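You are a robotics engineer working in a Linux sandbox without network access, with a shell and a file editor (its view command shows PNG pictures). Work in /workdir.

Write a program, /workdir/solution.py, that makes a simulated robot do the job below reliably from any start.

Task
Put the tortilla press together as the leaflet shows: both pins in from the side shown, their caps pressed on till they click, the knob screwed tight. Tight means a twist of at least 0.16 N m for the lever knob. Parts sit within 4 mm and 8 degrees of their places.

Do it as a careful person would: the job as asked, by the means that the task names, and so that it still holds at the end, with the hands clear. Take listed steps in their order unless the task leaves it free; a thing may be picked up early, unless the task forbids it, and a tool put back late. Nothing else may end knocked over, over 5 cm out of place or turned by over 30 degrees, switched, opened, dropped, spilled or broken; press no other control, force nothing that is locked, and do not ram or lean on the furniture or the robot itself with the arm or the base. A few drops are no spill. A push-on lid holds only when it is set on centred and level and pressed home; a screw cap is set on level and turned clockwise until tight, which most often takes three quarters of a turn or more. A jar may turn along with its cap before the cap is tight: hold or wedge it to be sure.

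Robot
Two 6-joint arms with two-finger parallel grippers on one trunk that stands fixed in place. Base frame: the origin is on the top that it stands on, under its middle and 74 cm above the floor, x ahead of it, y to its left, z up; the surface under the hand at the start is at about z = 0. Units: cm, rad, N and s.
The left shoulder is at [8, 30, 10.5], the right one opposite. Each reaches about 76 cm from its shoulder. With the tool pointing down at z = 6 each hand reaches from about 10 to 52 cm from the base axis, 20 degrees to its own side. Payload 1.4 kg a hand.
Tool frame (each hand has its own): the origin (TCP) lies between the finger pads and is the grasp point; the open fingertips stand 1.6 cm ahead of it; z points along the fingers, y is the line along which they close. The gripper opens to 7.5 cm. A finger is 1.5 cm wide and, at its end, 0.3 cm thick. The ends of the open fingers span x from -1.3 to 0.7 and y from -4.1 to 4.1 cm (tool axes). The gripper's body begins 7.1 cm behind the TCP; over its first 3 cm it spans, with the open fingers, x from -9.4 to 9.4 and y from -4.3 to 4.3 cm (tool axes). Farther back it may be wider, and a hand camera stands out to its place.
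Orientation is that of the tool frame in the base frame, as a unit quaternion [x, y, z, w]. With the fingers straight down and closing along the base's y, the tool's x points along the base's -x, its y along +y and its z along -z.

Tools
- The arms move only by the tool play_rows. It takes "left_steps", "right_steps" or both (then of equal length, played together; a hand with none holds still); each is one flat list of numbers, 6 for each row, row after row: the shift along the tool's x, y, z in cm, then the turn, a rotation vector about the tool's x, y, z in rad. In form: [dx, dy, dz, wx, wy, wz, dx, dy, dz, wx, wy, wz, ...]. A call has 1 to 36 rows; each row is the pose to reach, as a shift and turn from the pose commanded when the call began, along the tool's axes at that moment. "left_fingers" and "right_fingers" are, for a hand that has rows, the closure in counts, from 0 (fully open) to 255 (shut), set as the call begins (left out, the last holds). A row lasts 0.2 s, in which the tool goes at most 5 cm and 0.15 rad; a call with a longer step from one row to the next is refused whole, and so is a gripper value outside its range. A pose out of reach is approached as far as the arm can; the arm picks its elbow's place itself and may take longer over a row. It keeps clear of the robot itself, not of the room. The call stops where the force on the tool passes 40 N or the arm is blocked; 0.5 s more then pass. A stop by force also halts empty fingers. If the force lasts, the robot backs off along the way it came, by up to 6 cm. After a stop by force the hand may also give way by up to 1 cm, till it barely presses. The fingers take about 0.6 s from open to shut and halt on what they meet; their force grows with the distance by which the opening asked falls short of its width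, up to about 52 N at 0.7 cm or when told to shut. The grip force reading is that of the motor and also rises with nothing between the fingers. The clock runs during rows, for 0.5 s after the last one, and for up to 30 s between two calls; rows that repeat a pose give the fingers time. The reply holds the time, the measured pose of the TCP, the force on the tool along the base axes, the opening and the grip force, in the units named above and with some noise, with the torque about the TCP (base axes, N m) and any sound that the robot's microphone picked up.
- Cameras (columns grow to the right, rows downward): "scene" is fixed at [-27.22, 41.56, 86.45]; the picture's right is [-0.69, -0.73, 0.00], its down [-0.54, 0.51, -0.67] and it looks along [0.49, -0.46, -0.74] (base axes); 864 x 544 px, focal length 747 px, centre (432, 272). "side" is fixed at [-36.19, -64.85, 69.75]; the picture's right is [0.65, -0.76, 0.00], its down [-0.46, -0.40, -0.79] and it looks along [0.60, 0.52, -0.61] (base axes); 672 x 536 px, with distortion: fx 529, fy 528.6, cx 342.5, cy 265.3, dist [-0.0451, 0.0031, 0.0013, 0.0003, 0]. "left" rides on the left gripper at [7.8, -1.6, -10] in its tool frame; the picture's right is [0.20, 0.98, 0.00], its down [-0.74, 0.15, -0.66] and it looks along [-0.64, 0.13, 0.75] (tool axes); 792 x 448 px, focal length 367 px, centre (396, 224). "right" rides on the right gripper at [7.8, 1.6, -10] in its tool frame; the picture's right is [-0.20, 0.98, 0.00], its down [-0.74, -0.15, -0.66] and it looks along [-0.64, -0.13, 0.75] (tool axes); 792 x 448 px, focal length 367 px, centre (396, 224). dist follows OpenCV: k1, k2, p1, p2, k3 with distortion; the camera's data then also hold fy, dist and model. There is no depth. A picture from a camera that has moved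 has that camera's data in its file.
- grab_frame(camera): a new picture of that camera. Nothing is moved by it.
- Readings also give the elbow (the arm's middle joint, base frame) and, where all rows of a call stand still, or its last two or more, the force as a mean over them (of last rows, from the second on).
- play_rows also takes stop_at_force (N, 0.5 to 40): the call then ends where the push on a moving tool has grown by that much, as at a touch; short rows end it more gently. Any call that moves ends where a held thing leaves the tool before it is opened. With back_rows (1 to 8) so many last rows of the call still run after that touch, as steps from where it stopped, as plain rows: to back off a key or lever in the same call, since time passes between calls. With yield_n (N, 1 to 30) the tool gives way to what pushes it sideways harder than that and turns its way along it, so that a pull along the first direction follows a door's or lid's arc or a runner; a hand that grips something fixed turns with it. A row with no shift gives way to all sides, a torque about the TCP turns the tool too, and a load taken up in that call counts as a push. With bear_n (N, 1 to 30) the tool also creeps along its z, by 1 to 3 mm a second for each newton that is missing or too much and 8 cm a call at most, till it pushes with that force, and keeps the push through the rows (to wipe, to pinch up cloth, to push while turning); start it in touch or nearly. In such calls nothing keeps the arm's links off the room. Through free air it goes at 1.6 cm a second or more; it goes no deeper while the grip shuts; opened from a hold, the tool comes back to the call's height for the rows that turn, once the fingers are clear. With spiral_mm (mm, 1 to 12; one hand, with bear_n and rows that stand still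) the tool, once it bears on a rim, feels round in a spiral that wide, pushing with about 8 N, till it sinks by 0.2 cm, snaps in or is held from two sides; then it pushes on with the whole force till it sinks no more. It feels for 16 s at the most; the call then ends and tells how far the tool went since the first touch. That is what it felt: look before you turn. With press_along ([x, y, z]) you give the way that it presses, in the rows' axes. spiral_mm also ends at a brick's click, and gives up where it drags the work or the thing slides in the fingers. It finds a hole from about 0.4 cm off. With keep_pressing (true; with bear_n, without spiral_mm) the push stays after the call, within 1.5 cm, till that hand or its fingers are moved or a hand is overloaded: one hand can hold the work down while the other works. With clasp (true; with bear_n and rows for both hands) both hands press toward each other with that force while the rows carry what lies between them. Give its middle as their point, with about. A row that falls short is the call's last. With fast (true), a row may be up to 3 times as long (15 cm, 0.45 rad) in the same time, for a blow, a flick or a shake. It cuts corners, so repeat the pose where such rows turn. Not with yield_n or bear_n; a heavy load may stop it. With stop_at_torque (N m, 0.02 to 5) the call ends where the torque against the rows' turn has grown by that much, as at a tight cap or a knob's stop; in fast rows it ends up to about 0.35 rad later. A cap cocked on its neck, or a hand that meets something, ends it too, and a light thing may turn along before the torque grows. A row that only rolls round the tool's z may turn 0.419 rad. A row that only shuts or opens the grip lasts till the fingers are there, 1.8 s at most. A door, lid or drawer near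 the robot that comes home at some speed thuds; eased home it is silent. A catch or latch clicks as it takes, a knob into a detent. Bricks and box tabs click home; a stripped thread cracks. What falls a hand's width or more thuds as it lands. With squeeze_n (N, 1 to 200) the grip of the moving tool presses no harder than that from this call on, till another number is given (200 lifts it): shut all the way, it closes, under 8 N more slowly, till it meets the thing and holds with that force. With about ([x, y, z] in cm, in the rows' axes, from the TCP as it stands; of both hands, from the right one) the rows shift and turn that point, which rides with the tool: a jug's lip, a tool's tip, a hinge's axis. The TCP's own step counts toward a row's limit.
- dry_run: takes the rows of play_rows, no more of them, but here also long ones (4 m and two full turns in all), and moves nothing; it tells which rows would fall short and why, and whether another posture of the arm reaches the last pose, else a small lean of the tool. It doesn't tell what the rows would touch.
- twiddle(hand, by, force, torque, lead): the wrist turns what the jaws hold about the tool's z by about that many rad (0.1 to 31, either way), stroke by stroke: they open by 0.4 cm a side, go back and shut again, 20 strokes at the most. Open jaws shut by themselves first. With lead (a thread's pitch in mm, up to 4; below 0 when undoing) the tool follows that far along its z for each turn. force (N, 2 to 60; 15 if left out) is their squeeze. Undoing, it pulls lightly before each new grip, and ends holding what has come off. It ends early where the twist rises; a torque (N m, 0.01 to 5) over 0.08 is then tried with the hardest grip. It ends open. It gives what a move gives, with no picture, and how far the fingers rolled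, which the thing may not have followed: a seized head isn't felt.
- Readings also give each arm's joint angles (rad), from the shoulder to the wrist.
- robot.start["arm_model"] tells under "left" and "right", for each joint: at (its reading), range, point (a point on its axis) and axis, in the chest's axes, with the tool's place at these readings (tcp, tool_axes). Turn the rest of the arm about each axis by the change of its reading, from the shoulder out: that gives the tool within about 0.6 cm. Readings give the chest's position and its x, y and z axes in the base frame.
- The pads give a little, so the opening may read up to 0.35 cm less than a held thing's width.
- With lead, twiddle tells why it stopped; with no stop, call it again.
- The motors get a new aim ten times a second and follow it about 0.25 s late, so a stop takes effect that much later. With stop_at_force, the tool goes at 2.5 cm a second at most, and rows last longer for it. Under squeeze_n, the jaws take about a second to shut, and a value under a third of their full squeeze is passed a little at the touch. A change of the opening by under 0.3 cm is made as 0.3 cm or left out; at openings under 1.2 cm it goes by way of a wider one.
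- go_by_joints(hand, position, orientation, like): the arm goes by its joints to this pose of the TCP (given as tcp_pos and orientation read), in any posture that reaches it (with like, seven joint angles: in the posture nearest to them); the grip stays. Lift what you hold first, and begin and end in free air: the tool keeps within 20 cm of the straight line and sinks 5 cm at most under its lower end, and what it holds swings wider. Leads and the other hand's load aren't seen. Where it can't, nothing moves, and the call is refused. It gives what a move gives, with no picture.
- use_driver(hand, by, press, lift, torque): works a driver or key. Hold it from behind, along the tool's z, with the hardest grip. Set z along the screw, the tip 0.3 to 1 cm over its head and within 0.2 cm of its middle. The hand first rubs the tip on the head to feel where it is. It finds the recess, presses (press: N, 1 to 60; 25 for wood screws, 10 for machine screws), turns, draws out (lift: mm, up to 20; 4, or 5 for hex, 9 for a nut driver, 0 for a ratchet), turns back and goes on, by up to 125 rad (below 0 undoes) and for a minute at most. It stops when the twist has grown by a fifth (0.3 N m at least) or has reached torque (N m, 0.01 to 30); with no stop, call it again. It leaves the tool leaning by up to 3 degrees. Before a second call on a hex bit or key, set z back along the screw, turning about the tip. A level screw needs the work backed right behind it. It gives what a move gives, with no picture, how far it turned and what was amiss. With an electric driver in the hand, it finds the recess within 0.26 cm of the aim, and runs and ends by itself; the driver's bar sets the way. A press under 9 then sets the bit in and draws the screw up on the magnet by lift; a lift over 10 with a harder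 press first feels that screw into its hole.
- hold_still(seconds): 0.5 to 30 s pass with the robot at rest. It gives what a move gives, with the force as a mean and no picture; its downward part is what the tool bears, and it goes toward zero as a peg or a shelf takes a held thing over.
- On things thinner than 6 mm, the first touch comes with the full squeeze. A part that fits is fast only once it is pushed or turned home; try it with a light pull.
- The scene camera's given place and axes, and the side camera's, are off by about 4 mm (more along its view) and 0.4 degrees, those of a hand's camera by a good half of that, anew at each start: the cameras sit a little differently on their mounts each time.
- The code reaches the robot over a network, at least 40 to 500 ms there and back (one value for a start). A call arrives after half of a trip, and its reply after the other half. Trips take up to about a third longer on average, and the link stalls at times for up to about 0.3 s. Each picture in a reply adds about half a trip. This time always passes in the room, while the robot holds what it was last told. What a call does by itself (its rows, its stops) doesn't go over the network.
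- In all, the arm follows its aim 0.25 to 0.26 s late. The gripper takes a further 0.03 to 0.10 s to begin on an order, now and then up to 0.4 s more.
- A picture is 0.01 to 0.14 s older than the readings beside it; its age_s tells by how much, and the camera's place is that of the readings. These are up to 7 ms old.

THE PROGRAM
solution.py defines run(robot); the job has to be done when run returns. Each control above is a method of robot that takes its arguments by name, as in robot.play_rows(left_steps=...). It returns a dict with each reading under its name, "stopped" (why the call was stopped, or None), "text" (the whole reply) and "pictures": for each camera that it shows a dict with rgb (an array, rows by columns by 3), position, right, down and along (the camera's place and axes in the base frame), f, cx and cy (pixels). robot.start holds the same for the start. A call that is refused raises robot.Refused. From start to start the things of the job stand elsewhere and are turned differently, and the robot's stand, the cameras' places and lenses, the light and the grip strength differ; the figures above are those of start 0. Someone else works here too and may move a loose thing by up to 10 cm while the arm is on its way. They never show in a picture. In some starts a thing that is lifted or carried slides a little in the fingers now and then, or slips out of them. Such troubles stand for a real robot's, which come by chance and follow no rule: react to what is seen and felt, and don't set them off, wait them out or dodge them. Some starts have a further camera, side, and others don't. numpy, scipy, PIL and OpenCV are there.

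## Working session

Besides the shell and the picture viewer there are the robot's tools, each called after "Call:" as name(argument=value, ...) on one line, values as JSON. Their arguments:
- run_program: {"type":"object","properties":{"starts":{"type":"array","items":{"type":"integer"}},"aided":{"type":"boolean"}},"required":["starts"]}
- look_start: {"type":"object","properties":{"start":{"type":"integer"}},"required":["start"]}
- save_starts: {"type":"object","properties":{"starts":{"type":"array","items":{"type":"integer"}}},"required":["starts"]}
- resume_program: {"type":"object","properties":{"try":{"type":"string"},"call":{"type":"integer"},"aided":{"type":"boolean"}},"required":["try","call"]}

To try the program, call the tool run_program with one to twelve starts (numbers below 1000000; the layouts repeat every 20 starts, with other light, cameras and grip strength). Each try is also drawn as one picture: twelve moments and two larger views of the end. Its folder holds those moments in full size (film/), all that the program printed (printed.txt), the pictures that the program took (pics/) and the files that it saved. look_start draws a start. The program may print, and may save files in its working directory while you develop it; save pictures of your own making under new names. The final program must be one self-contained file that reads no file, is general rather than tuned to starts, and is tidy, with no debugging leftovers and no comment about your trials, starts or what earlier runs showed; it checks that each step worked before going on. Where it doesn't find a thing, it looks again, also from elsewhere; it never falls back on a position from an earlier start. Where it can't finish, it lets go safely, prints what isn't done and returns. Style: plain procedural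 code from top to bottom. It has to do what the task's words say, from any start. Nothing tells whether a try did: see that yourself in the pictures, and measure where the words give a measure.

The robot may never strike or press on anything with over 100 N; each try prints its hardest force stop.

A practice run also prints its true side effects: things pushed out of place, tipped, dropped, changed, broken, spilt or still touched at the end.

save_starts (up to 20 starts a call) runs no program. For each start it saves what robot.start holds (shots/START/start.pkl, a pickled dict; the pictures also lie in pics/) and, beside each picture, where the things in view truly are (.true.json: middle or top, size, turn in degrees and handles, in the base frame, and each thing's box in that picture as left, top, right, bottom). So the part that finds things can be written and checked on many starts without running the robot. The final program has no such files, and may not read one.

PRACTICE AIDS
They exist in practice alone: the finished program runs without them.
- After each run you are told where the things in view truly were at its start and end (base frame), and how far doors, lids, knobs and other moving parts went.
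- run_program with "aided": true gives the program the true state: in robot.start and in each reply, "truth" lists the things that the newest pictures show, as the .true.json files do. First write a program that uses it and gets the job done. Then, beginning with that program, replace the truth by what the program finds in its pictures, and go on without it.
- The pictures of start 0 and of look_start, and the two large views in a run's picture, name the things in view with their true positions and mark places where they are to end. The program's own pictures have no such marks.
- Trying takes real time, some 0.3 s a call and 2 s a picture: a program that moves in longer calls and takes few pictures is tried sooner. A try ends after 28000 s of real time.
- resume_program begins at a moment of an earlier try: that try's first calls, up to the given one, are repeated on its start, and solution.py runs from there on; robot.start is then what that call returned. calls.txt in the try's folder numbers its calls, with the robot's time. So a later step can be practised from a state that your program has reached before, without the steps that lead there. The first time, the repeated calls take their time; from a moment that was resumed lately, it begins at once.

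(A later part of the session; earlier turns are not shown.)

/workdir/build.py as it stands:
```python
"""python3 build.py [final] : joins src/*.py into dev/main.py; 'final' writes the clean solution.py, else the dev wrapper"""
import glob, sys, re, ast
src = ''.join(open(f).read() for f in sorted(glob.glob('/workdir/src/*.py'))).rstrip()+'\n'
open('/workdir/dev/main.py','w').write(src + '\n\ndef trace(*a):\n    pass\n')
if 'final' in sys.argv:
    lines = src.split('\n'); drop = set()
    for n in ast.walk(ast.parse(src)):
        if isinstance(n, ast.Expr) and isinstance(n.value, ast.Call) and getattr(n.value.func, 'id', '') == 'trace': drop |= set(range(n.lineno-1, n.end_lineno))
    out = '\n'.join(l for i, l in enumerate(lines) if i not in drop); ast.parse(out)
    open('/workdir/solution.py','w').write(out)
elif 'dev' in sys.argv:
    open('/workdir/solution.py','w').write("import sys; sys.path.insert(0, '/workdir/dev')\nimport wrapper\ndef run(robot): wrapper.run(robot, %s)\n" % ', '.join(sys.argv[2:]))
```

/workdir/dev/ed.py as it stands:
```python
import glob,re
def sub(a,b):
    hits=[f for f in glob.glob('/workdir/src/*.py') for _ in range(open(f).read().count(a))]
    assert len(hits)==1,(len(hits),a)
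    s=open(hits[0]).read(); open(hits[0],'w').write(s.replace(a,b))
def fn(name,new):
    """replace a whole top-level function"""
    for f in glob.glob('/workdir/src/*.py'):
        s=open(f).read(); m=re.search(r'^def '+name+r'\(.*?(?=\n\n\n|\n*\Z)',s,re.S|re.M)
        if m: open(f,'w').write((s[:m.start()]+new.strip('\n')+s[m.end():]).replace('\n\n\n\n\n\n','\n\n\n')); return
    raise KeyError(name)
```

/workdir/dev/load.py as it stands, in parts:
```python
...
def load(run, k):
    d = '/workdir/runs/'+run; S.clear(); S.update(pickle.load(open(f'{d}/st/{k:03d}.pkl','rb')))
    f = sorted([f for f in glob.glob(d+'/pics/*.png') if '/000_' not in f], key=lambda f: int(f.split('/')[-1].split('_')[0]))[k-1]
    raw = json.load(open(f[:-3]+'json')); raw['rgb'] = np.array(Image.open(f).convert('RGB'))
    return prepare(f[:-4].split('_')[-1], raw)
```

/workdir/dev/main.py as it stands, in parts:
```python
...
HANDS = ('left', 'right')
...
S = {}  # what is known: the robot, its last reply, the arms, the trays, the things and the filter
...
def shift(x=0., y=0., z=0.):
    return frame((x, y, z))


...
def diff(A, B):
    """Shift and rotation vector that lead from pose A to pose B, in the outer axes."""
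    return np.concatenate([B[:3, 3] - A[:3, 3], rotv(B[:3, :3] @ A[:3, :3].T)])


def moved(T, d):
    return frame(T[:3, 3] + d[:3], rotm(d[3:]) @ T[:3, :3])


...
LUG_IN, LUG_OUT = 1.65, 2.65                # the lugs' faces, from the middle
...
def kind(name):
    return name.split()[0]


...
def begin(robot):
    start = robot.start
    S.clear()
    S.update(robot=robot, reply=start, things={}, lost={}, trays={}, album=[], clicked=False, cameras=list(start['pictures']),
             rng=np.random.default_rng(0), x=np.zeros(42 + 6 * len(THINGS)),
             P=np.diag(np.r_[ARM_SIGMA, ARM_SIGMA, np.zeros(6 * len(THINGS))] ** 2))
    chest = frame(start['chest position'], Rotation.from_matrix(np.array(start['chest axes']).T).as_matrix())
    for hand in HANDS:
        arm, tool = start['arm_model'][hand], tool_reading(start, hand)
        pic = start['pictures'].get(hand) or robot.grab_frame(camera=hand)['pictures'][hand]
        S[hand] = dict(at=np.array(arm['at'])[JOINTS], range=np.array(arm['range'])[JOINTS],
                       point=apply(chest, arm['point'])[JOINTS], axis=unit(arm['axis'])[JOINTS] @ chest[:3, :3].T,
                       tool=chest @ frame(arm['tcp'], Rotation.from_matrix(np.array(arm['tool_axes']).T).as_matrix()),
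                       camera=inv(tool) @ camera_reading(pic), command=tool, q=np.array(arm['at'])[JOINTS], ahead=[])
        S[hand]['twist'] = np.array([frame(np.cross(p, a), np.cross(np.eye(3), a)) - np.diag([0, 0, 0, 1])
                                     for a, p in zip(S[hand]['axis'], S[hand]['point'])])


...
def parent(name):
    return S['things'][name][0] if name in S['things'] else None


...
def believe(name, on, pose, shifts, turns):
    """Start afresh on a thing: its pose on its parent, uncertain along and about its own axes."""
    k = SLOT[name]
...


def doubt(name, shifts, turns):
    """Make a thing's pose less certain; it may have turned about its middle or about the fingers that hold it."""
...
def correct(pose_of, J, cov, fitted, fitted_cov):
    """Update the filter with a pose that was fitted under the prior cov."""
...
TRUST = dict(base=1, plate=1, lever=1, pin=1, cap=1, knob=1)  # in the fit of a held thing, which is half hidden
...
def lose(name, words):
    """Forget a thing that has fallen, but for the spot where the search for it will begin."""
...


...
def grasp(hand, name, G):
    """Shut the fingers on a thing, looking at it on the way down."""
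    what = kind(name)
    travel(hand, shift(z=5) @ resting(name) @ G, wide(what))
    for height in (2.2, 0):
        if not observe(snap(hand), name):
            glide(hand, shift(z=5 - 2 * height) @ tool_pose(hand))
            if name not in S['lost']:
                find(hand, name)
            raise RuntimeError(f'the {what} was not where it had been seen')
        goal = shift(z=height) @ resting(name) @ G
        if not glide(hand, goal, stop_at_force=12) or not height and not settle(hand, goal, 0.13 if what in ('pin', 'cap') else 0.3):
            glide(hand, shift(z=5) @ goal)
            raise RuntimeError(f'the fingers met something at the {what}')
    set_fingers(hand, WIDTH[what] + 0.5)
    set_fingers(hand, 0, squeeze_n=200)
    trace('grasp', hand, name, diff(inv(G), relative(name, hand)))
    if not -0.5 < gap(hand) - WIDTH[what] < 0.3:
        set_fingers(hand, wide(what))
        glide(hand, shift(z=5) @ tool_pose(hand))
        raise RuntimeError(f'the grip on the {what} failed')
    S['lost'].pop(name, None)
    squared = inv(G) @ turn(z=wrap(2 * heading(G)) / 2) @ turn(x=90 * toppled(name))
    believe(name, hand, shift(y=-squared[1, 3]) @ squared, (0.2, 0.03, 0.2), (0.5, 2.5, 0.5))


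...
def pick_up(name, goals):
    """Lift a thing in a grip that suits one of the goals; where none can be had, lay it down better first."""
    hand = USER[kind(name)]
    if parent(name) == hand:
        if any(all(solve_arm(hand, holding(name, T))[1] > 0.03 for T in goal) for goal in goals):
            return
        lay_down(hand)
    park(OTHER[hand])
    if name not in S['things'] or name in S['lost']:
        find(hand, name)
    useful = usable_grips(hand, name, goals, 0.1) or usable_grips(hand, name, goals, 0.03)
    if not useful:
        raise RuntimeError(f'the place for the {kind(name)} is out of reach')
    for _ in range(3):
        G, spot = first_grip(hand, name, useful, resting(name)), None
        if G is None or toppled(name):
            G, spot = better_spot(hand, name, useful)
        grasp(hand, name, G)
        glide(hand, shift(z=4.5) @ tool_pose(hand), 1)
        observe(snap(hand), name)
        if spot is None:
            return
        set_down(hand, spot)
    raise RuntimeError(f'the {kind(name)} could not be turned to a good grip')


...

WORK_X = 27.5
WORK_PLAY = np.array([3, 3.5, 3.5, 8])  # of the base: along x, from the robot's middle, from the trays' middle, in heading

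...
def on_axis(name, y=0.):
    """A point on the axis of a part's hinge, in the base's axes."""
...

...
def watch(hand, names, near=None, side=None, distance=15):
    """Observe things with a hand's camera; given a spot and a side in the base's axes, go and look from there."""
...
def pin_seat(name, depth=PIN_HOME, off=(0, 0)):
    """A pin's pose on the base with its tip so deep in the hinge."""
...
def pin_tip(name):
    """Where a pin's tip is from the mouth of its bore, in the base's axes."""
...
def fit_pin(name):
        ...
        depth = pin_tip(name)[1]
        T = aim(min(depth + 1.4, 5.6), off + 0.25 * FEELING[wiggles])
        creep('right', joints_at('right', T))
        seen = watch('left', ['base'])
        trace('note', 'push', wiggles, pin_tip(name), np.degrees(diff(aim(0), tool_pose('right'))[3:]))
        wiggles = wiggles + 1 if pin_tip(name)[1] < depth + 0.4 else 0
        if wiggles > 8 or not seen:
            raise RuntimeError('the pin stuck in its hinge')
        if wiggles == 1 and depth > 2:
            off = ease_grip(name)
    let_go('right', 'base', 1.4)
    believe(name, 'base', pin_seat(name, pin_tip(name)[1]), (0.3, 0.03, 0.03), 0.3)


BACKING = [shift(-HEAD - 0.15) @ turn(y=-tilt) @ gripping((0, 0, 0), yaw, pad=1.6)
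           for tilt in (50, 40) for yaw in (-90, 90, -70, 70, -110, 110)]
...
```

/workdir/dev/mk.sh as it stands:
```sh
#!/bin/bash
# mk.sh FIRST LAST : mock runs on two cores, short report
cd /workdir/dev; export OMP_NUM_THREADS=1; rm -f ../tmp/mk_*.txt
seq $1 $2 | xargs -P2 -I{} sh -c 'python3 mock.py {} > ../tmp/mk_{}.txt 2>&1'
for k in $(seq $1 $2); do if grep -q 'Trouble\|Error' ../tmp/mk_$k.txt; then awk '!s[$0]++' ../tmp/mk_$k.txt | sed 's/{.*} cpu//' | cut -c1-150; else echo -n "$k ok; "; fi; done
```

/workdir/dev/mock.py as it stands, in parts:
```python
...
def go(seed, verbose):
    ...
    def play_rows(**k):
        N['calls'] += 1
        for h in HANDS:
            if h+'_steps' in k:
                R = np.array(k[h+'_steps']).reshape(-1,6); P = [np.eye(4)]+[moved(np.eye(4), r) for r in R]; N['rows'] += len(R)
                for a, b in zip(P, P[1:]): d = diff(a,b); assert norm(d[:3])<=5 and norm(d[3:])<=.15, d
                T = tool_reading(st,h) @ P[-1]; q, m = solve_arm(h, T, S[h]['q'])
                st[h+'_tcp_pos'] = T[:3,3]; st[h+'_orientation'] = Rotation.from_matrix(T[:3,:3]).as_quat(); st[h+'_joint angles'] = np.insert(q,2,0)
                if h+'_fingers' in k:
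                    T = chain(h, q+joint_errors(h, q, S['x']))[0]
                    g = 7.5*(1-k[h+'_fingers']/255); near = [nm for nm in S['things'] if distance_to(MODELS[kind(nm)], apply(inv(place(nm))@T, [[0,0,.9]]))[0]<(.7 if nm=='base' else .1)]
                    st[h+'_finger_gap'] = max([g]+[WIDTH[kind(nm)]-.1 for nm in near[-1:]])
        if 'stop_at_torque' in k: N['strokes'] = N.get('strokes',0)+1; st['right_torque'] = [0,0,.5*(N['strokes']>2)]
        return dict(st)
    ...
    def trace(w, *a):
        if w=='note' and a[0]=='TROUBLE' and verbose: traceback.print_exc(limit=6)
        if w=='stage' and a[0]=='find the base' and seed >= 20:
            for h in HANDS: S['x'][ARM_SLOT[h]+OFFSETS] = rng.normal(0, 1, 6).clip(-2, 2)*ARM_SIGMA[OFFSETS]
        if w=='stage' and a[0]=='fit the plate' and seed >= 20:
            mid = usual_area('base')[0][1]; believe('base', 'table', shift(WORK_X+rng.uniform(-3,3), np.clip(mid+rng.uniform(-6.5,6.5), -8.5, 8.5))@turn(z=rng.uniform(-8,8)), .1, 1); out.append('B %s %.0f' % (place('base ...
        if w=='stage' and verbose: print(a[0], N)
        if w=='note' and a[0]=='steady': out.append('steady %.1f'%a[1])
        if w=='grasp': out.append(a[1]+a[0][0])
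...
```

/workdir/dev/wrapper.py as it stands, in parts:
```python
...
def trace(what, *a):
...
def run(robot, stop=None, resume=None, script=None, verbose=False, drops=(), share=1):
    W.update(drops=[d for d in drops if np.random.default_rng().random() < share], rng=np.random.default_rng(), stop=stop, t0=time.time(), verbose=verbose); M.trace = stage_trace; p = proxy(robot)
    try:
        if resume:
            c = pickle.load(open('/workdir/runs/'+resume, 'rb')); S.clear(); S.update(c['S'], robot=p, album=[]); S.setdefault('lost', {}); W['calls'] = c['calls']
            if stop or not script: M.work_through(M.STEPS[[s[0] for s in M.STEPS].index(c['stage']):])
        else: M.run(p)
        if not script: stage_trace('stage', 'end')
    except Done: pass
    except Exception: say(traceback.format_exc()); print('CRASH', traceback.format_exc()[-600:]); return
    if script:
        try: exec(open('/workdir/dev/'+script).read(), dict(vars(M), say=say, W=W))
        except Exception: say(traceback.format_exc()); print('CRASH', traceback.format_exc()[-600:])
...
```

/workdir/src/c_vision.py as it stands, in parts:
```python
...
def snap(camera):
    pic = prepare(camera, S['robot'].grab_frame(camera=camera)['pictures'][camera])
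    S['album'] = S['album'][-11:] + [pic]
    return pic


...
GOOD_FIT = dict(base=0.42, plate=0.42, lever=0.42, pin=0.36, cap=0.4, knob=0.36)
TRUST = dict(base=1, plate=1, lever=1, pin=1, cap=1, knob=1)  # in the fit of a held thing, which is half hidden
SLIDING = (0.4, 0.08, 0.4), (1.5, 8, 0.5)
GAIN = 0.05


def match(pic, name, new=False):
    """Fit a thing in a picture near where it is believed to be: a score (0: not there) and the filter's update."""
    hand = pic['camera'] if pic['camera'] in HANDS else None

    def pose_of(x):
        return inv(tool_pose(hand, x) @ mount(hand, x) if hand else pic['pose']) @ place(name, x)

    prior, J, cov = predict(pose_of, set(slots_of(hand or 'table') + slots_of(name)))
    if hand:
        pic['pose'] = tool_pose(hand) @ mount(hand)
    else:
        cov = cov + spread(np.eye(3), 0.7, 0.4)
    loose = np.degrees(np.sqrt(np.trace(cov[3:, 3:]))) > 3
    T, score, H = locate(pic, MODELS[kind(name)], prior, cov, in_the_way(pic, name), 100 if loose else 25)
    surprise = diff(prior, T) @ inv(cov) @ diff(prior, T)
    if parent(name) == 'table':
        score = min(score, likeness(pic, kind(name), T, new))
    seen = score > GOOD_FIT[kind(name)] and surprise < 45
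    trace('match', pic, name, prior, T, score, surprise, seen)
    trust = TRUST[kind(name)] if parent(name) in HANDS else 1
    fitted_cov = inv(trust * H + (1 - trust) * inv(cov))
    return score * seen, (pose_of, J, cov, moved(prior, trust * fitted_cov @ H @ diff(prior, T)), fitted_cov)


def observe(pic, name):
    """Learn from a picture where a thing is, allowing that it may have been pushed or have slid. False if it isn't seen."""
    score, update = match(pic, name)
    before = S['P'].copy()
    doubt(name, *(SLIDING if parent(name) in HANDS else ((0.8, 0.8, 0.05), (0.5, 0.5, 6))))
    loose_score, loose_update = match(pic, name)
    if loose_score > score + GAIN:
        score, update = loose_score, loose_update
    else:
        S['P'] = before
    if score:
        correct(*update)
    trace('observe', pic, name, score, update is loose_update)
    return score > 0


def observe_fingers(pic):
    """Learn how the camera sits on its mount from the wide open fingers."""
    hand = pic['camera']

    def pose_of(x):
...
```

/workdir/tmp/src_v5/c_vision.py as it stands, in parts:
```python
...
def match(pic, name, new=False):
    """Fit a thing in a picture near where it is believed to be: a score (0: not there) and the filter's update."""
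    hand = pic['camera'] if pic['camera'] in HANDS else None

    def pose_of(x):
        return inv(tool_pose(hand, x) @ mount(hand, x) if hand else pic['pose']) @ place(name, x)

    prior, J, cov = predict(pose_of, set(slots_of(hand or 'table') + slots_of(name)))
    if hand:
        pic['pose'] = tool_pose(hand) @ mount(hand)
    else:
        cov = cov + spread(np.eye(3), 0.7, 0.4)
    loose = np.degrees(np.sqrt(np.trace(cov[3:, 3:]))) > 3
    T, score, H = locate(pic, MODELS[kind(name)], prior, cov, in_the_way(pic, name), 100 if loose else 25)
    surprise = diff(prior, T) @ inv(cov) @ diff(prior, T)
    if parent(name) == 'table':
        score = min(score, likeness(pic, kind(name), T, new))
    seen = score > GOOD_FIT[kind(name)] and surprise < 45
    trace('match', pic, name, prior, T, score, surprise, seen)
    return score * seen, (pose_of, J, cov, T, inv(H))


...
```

```bash
cd /workdir/dev; python3 - <<'E'
import pickle, numpy as np
np.set_printoptions(precision=3, suppress=True, linewidth=200, floatmode='fixed')
o = sum([pickle.load(open('../tmp/replay_pin%d.pkl'%k,'rb')) for k in (0,1)], []); E = np.array([x[2] for x in o if x[0][:3]!='017' and not (x[0][-3:] in ('123','128') and x[1]=='pin 2')])
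for k in (0,2): print('mean', E[...,k].mean(0), 'sd', E[...,k].std(0), 'max', np.abs(E[...,k]).max(0))
E
cat > variants.py <<'EOF'
def V(trust=1, rot=(1.5,8,.5), gain=.05, pitch=2.5, sh=.2, **k): return dict(TRUST=dict.fromkeys(MODELS, trust), SLIDING=((.4,.08,.4), rot), GAIN=gain, GRASP=((sh,.03,sh),(.5,pitch,.5)), **k)
VARIANTS = [V(), V(rot=.5, gain=.12), V(.3, rot=.5, gain=.12, pitch=1.5), V(.1, rot=.5, gain=.2, pitch=1, sh=.12)]
EOF
(./rp.sh lever 9; ./rp.sh cap .35; ./rp.sh knob 9) > ../tmp/rp.txt 2>&1; cat ../tmp/rp.txt
```

```text
mean [ 0.007  0.006  0.002 -0.001 -0.009] sd [0.061 0.062 0.066 0.071 0.080] max [0.170 0.170 0.162 0.161 0.203]
mean [0.022 0.029 0.040 0.055 0.071] sd [0.097 0.083 0.091 0.090 0.098] max [0.290 0.240 0.274 0.256 0.352]
Still running in the background as job /tmp/bash_jobs.1000/4099d84da58e (pid 1330).
```

```bash
cat /workdir/tmp/rp.txt; cd /workdir; grep -h REL runs/019*/log.txt | awk '{print $4,$5,$6,$7,$8}' | sort | uniq -c | awk '$1>0' | grep 'plate \[-1' | head -30 | cut -c5-45 | paste - - -
```

```text
lever 25 unseen [0 0 0 0]
x mean [0.15 0.15 0.16 0.17] sd [0.06 0.06 0.06 0.05] max [0.26 0.28 0.27 0.27]
y mean [0.05 0.06 0.05 0.05] sd [0.12 0.11 0.12 0.08] max [0.31 0.31 0.37 0.31]
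z mean [-0.00  0.01  0.01 -0.00] sd [0.13 0.12 0.13 0.11] max [0.49 0.49 0.51 0.46]
cap 23 unseen [11 11 11 14]
x mean [-0.09 -0.09 -0.09 -0.09] sd [0.05 0.06 0.06 0.06] max [0.17 0.19 0.17 0.19]
z mean [ 0.01  0.00 -0.01  0.03] sd [0.07 0.09 0.07 0.08] max [0.19 0.22 0.17 0.20]
knob 22 unseen [4 4 4 4]
x mean [-0.01 -0.01  0.00  0.02] sd [0.30 0.25 0.26 0.26] max [1.33 1.13 1.15 1.14]
y mean [0.18 0.17 0.17 0.18] sd [0.31 0.30 0.30 0.31] max [0.95 0.76 0.80 0.88]
z mean [0.04 0.04 0.03 0.03] sd [0.15 0.17 0.17 0.18] max [0.63 0.72 0.73 0.78]
  5 plate [-1.50 -0.05 0.10] 0	 17 plate [-1.50 0.00 0.10] 0	  6 plate [-1.50 0.07 0.10] 1
  8 plate [-1.51 -0.07 0.10] 0	  1 plate [-1.51 0.09 0.10] 0	  1 plate [-1.60 -0.03 0.10] 1
  1 plate [-1.60 -0.04 0.10] 0	  1 plate [-1.60 -0.08 0.10] 1	  3 plate [-1.60 -0.10 0.10] 0
  9 plate [-1.60 0.00 0.10] 0	  2 plate [-1.60 0.02 0.10] 0	  5 plate [-1.60 0.02 0.10] 1
  2 plate [-1.60 0.07 0.10] 1		
```

```bash
cd /workdir; for s in 17 123 130; do grep -B4 -A16 'slipped' runs/019_start$s/log.txt | grep -v fingers | cut -c1-170 | head -17; echo; done; grep -h ' home ' runs/019*/log.txt | awk '{print $5}' | tr '\n' ' '; echo; grep -c ' cap \[.* 0.55 ' runs/019*/log.txt | cut -d: -f2 | tr '\n' ' '
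```

```text
53 116s  obs p24 l plate 0.72/0.72   sur 1 d 0.04 0.2 r 17 err[-0.07 -0.25 0.04] yaw 0.2
57 125s  grasp left plate [0.12 0.03 0.13] [-0.00 0.09 -0.10] gap 1.19 60.50
59 127s  obs p25 l plate 0.73/0.73   sur 1 d 0.19 0.3 r 15 err[-0.23 -0.26 0.13] yaw 0.1
60 130s   play ['left'] {} ['stopped in row 5 (left hand): the held thing left the tool; the commanded pose is now the measured one']
61 132s TROUBLE the plate slipped out of the left hand
65 139s  obs p26 l base 0.61/0.62   sur 1 d 0.13 0.2 r 28 err[-0.37 -0.04 0.02] yaw -0.5
71 156s fell 0.54 [44.75 36.30 0.51] [0.01 0.00 1.00]
71 156s  obs p29 l plate 0.63/0.63   sur 0 d 0.08 0.5 r 26 err[-0.04 -0.37 0.15] yaw 0.0
74 178s  obs p30 l plate 0.71/0.71   sur 2 d 0.14 0.5 r 20 err[-0.06 -0.40 0.15] yaw -0.1
76 182s  obs p31 l plate 0.71/0.71   sur 1 d 0.02 0.1 r 17 err[-0.07 -0.39 0.14] yaw -0.1
80 191s  grasp left plate [-0.08 -0.04 -0.12] [-0.06 -0.27 -0.00] gap 1.19 60.10
82 193s  obs p32 l plate 0.71/0.71   sur 1 d 0.16 0.3 r 15 err[-0.24 -0.51 0.20] yaw -0.1
85 203s  obs p33 l plate 0.33/0.68 LOOSE  sur 1 d 0.35 0.2 r 15 err[-0.73 -0.20 0.21] yaw -0.8
89 215s  obs p34 r base 0.68/0.68   sur 1 d 0.20 0.2 r 22 err[-0.45 -0.17 0.03] yaw -0.6
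89 215s  obs p34 r plate 0.64/0.64   sur 5 d 0.44 0.4 r 19 err[-0.41 -0.26 0.00] yaw -1.1
93 230s  obs p35 r base 0.59/0.58   sur 7 d 0.57 0.7 r 28 err[-0.47 -0.09 0.03] yaw -0.8
93 230s  obs p35 r plate 0.60/0.60   sur 1 d 0.21 0.1 r 26 err[-0.35 -0.03 -0.18] yaw -0.5

51 96s  obs p23 l plate 0.74/0.74   sur 6 d 0.47 0.8 r 20 err[0.21 -0.12 -0.01] yaw -0.3
53 98s  obs p24 l plate 0.74/0.74   sur 1 d 0.04 0.2 r 18 err[0.25 -0.12 -0.01] yaw -0.4
57 106s  grasp left plate [0.04 -0.00 0.01] [0.00 0.11 -0.19] gap 1.18 58.10
58 108s   play ['left'] {} ['stopped in row 6 (left hand): the held thing left the tool; the commanded pose is now the measured one']
59 110s TROUBLE the plate slipped out of the left hand
63 117s  obs p25 l base 0.61/0.61   sur 1 d 0.08 0.3 r 27 err[0.16 0.28 0.02] yaw -0.2
69 132s fell 0.49 [41.85 31.62 0.36] [0.02 0.01 1.00]
69 132s  obs p28 l plate 0.66/0.66   sur 3 d 0.35 1.8 r 25 err[-0.00 -0.11 -0.10] yaw -0.3
72 150s  obs p29 l plate 0.74/0.74   sur 2 d 0.25 0.6 r 20 err[0.02 -0.14 -0.08] yaw -0.4
74 153s  obs p30 l plate 0.73/0.73   sur 0 d 0.03 0.1 r 18 err[0.02 -0.14 -0.08] yaw -0.4
78 161s  grasp left plate [0.04 0.03 0.03] [-0.04 0.01 -0.06] gap 1.18 57.70
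80 163s  obs p31 l plate 0.71/0.71   sur 0 d 0.04 0.5 r 16 err[-0.00 -0.16 -0.00] yaw -0.6
83 170s  obs p32 l plate 0.64/0.64   sur 0 d 0.01 0.0 r 16 err[-0.00 0.16 0.16] yaw -0.4
86 177s  obs p33 r base 0.69/0.69   sur 3 d 0.32 0.4 r 30 err[0.17 0.20 0.02] yaw -0.4
86 177s  obs p33 r plate 0.59/0.59   sur 6 d 0.51 0.6 r 28 err[0.26 0.30 -0.09] yaw -0.4
91 190s  obs p34 r base 0.59/0.59   sur 1 d 0.11 0.3 r 32 err[0.16 0.08 0.03] yaw -0.4
91 190s  obs p34 r plate 0.56/0.57   sur 17 d 0.52 0.9 r 31 err[0.23 0.10 -0.18] yaw -0.7

201 419s  obs p61 r lever 0.62/0.63   sur 3 d 0.31 0.4 r 17 err[-0.03 -0.30 -0.13] yaw -0.3
203 421s  obs p62 r lever 0.65/0.65   sur 4 d 0.15 0.2 r 15 err[-0.01 -0.28 -0.14] yaw -0.3
207 429s  grasp right lever [-0.12 -0.20 0.05] [-0.07 0.05 0.09] gap 1.36 54.10
208 431s   play ['right'] {} ['stopped in row 6 (right hand): the held thing left the tool; the commanded pose is now the measured one']
209 432s TROUBLE the lever slipped out of the right hand
214 440s  obs p63 l base 0.56/0.56   sur 8 d 0.39 0.9 r 28 err[-0.17 -0.24 0.08] yaw 0.1
223 463s fell 0.51 [46.04 -14.53 0.58] [-0.04 -0.02 1.00]
223 463s  obs p66 r lever 0.72/0.72   sur 6 d 0.76 1.5 r 24 err[0.03 -0.66 -0.14] yaw -0.7
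226 497s  obs p67 r lever 0.72/0.73   sur 8 d 0.57 0.7 r 17 err[0.03 -0.52 -0.16] yaw -0.5
228 500s  obs p68 r lever 0.62/0.63   sur 3 d 0.15 0.5 r 15 err[0.03 -0.51 -0.20] yaw -0.5
232 508s  grasp right lever [-0.06 0.01 0.01] [1.17 0.05 -0.41] gap 1.36 54.30
234 509s  obs p69 r lever 0.66/0.66   sur 0 d 0.09 0.4 r 13 err[0.05 -0.46 -0.09] yaw -0.4
236 514s  obs p70 r lever 0.53/0.53   sur 0 d 0.01 0.1 r 13 err[0.01 -0.27 0.09] yaw 0.1
239 520s  obs p71 l base 0.58/0.59   sur 7 d 0.23 0.8 r 22 err[-0.12 -0.37 0.08] yaw -0.3
239 520s  obs p71 l lever 0.72/0.72   sur 4 d 0.16 1.1 r 18 err[0.00 -0.18 0.20] yaw 0.1
246 544s  obs p72 l base 0.54/0.55   sur 6 d 0.39 0.5 r 29 err[-0.11 -0.43 0.08] yaw -0.4
246 544s  obs p72 l lever 0.61/0.61   sur 1 d 0.25 0.4 r 24 err[0.02 -0.33 0.09] yaw -0.6

0.10 0.11 -0.02 0.39 0.36 0.38 0.34 0.29 0.28 0.19 0.23 -0.14 0.52 0.38 0.19 0.27 0.31 0.21 0.23 0.24 -0.05 -0.02 0.12 0.17 0.15 0.23 
3 0 7 2 8 2 2 2 0 2 
```

```bash
cd /workdir/dev; cat > e0.py <<'EOF'
from ed import *
sub('''    trust = TRUST[kind(name)] if parent(name) in HANDS else 1
    fitted_cov = inv(trust * H + (1 - trust) * inv(cov))
    return score * seen, (pose_of, J, cov, moved(prior, trust * fitted_cov @ H @ diff(prior, T)), fitted_cov)
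''', '''    return score * seen, (pose_of, J, cov, T, inv(H))
''')
sub('''TRUST = dict(base=1, plate=1, lever=1, pin=1, cap=1, knob=1)  # in the fit of a held thing, which is half hidden
SLIDING = (0.4, 0.08, 0.4), (1.5, 8, 0.5)
GAIN = 0.05
''', '')
fn('observe', '''
def observe(pic, name):
    """Learn from a picture where a thing is, allowing that it may have been pushed or have slid. False if it isn't seen."""
    score, update = match(pic, name)
    before, held = S['P'].copy(), parent(name) in HANDS
    if held:
        blind_to_tilt = kind(name) == ('lever' if pic['camera'] == parent(name) else 'pin')
        doubt(name, (0.4, 0.08, 0.4), 0.5 if blind_to_tilt else (1.5, 8, 0.5))
    else:
        doubt(name, (0.8, 0.8, 0.05), (0.5, 0.5, 6))
    loose_score, loose_update = match(pic, name)
    if loose_score > score + (0.1 if held else 0.05):
        score, update = loose_score, loose_update
    else:
        S['P'] = before
    if score:
        correct(*update)
    trace('observe', pic, name, score, update is loose_update)
    return score > 0
''')
sub("S['album'] = S['album'][-11:] + [pic]", "S['album'] = S['album'][-11:] + [{key: pic[key] for key in ('rgb', 'mask', 'pose', 'f', 'cx', 'cy')}]")
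sub("things={}, lost={}, trays={}, album=[], clicked=False, cameras=list(start['pictures']),\n             rng=", "things={}, lost={}, taken=set(), trays={}, album=[], clicked=False,\n             cameras=list(start['pictures']), rng=")
sub('''    believe(name, hand, shift(y=-squared[1, 3]) @ squared, (0.2, 0.03, 0.2), (0.5, 2.5, 0.5))
''', '''    tilt = 2.5 if what != 'pin' else 6 if name in S['taken'] else 1.5  # a pin lies level only on its rest
    believe(name, hand, shift(y=-squared[1, 3]) @ squared, (0.2, 0.03, 0.2), (0.5, tilt, 0.5))
    S['taken'].add(name)
''')
sub('''    if parent(name) == hand:
        if any(all(''', '''    if parent(name) == hand:
        doubt(name, (0.2, 0, 0.2), (0, 3, 0))
        if observe(snap(hand), name) and any(all(''')
sub('''        if wiggles == 1 and depth > 2:''', '''        if norm(pin_tip(name)[::2]) > 0.7:
            raise RuntimeError('the pin went past its hinge')
        if wiggles == 1 and depth > 2:''')
sub('''    believe(name, 'base', pin_seat(name, pin_tip(name)[1]), (0.3, 0.03, 0.03), 0.3)
''', '''    believe(name, 'base', pin_seat(name, pin_tip(name)[1]), (0.3, 0.03, 0.03), 0.3)
    if not any(watch('right', ['base', name], on_axis(name, -LUG_OUT - 2), (x, -0.4, 1)) for x in (0, -0.7, 0.7)):
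        lose(name, 'is not in its hinge')
''')
EOF
python3 e0.py; cd ..; python3 build.py dev "verbose=False"; cd dev; sed -i "s/S.setdefault('lost', {})/S.setdefault('lost', {}); S.setdefault('taken', set())/" wrapper.py; ./mk.sh 40 41
```

```text
Trouble (fit the first pin): the right hand found no free way
Trouble (draw back): the grip on the base failed
Not done: fit the first pin, fit the first cap, fit the lever, fit the second pin, fit the second cap, fit the knob, straighten the lever
40  21 base [24.8 -8.5] baser B [24.8 -8.5] -3 platel pin 1r basel pin 1r basel pin 1r
41 ok; 
```

```bash
cd /workdir/dev; cat > e0.py <<'EOF'
from ed import *
sub("WORK_X = 27.5\nWORK_PLAY = np.array([3, 3.5, 3.5, 8])", "WORK_X = 28.\nWORK_PLAY = np.array([2.4, 3, 3.5, 8])")
EOF
python3 e0.py; python3 ../build.py; sed -i 's/for nm in near\[-1:\]/for nm in (near[-1:] if W_["stage"] else near[:1])/; s/rng.uniform(-3,3)/rng.uniform(-2.4,2.4)/; s/-8.5, 8.5))/-8, 8))/' mock.py; sed -i 's/W_\["stage"\]/not (near[:1]==["base"] and st[h+"_finger_gap"]>5.5)/' mock.py; ./mk.sh 40 57
```

```text
Trouble (fit the first pin): the right hand found no free way
The press is put together.
40  62 base [28.  -6.2] baser B [25.8 -8. ] -3 platel pin 1r basel pin 1r cap 1l [l m1.06 d13 c6.6] [r m0.33 d4 c6.6] leverr pin 2r cap 2l [l m0.86 d1
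41 ok; 42 ok; 43 ok; 44 ok; 45 ok; 46 ok; 47 ok; 48 ok; 49 ok; 50 ok; Trouble (fit the plate): the plate and the base were not seen together
The press is put together.
51  104 base [26.3 -7.5] basel B [26.3 -7.5] -2 platel pin 1r cap 1l [l m1.08 d14 c5.1] [r m0.40 d6 c5.1] leverr pin 2r cap 2l [l m0.87 d11 c6.1] [r m
52 ok; 53 ok; 54 ok; 55 ok; 56 ok; 57 ok; 
```

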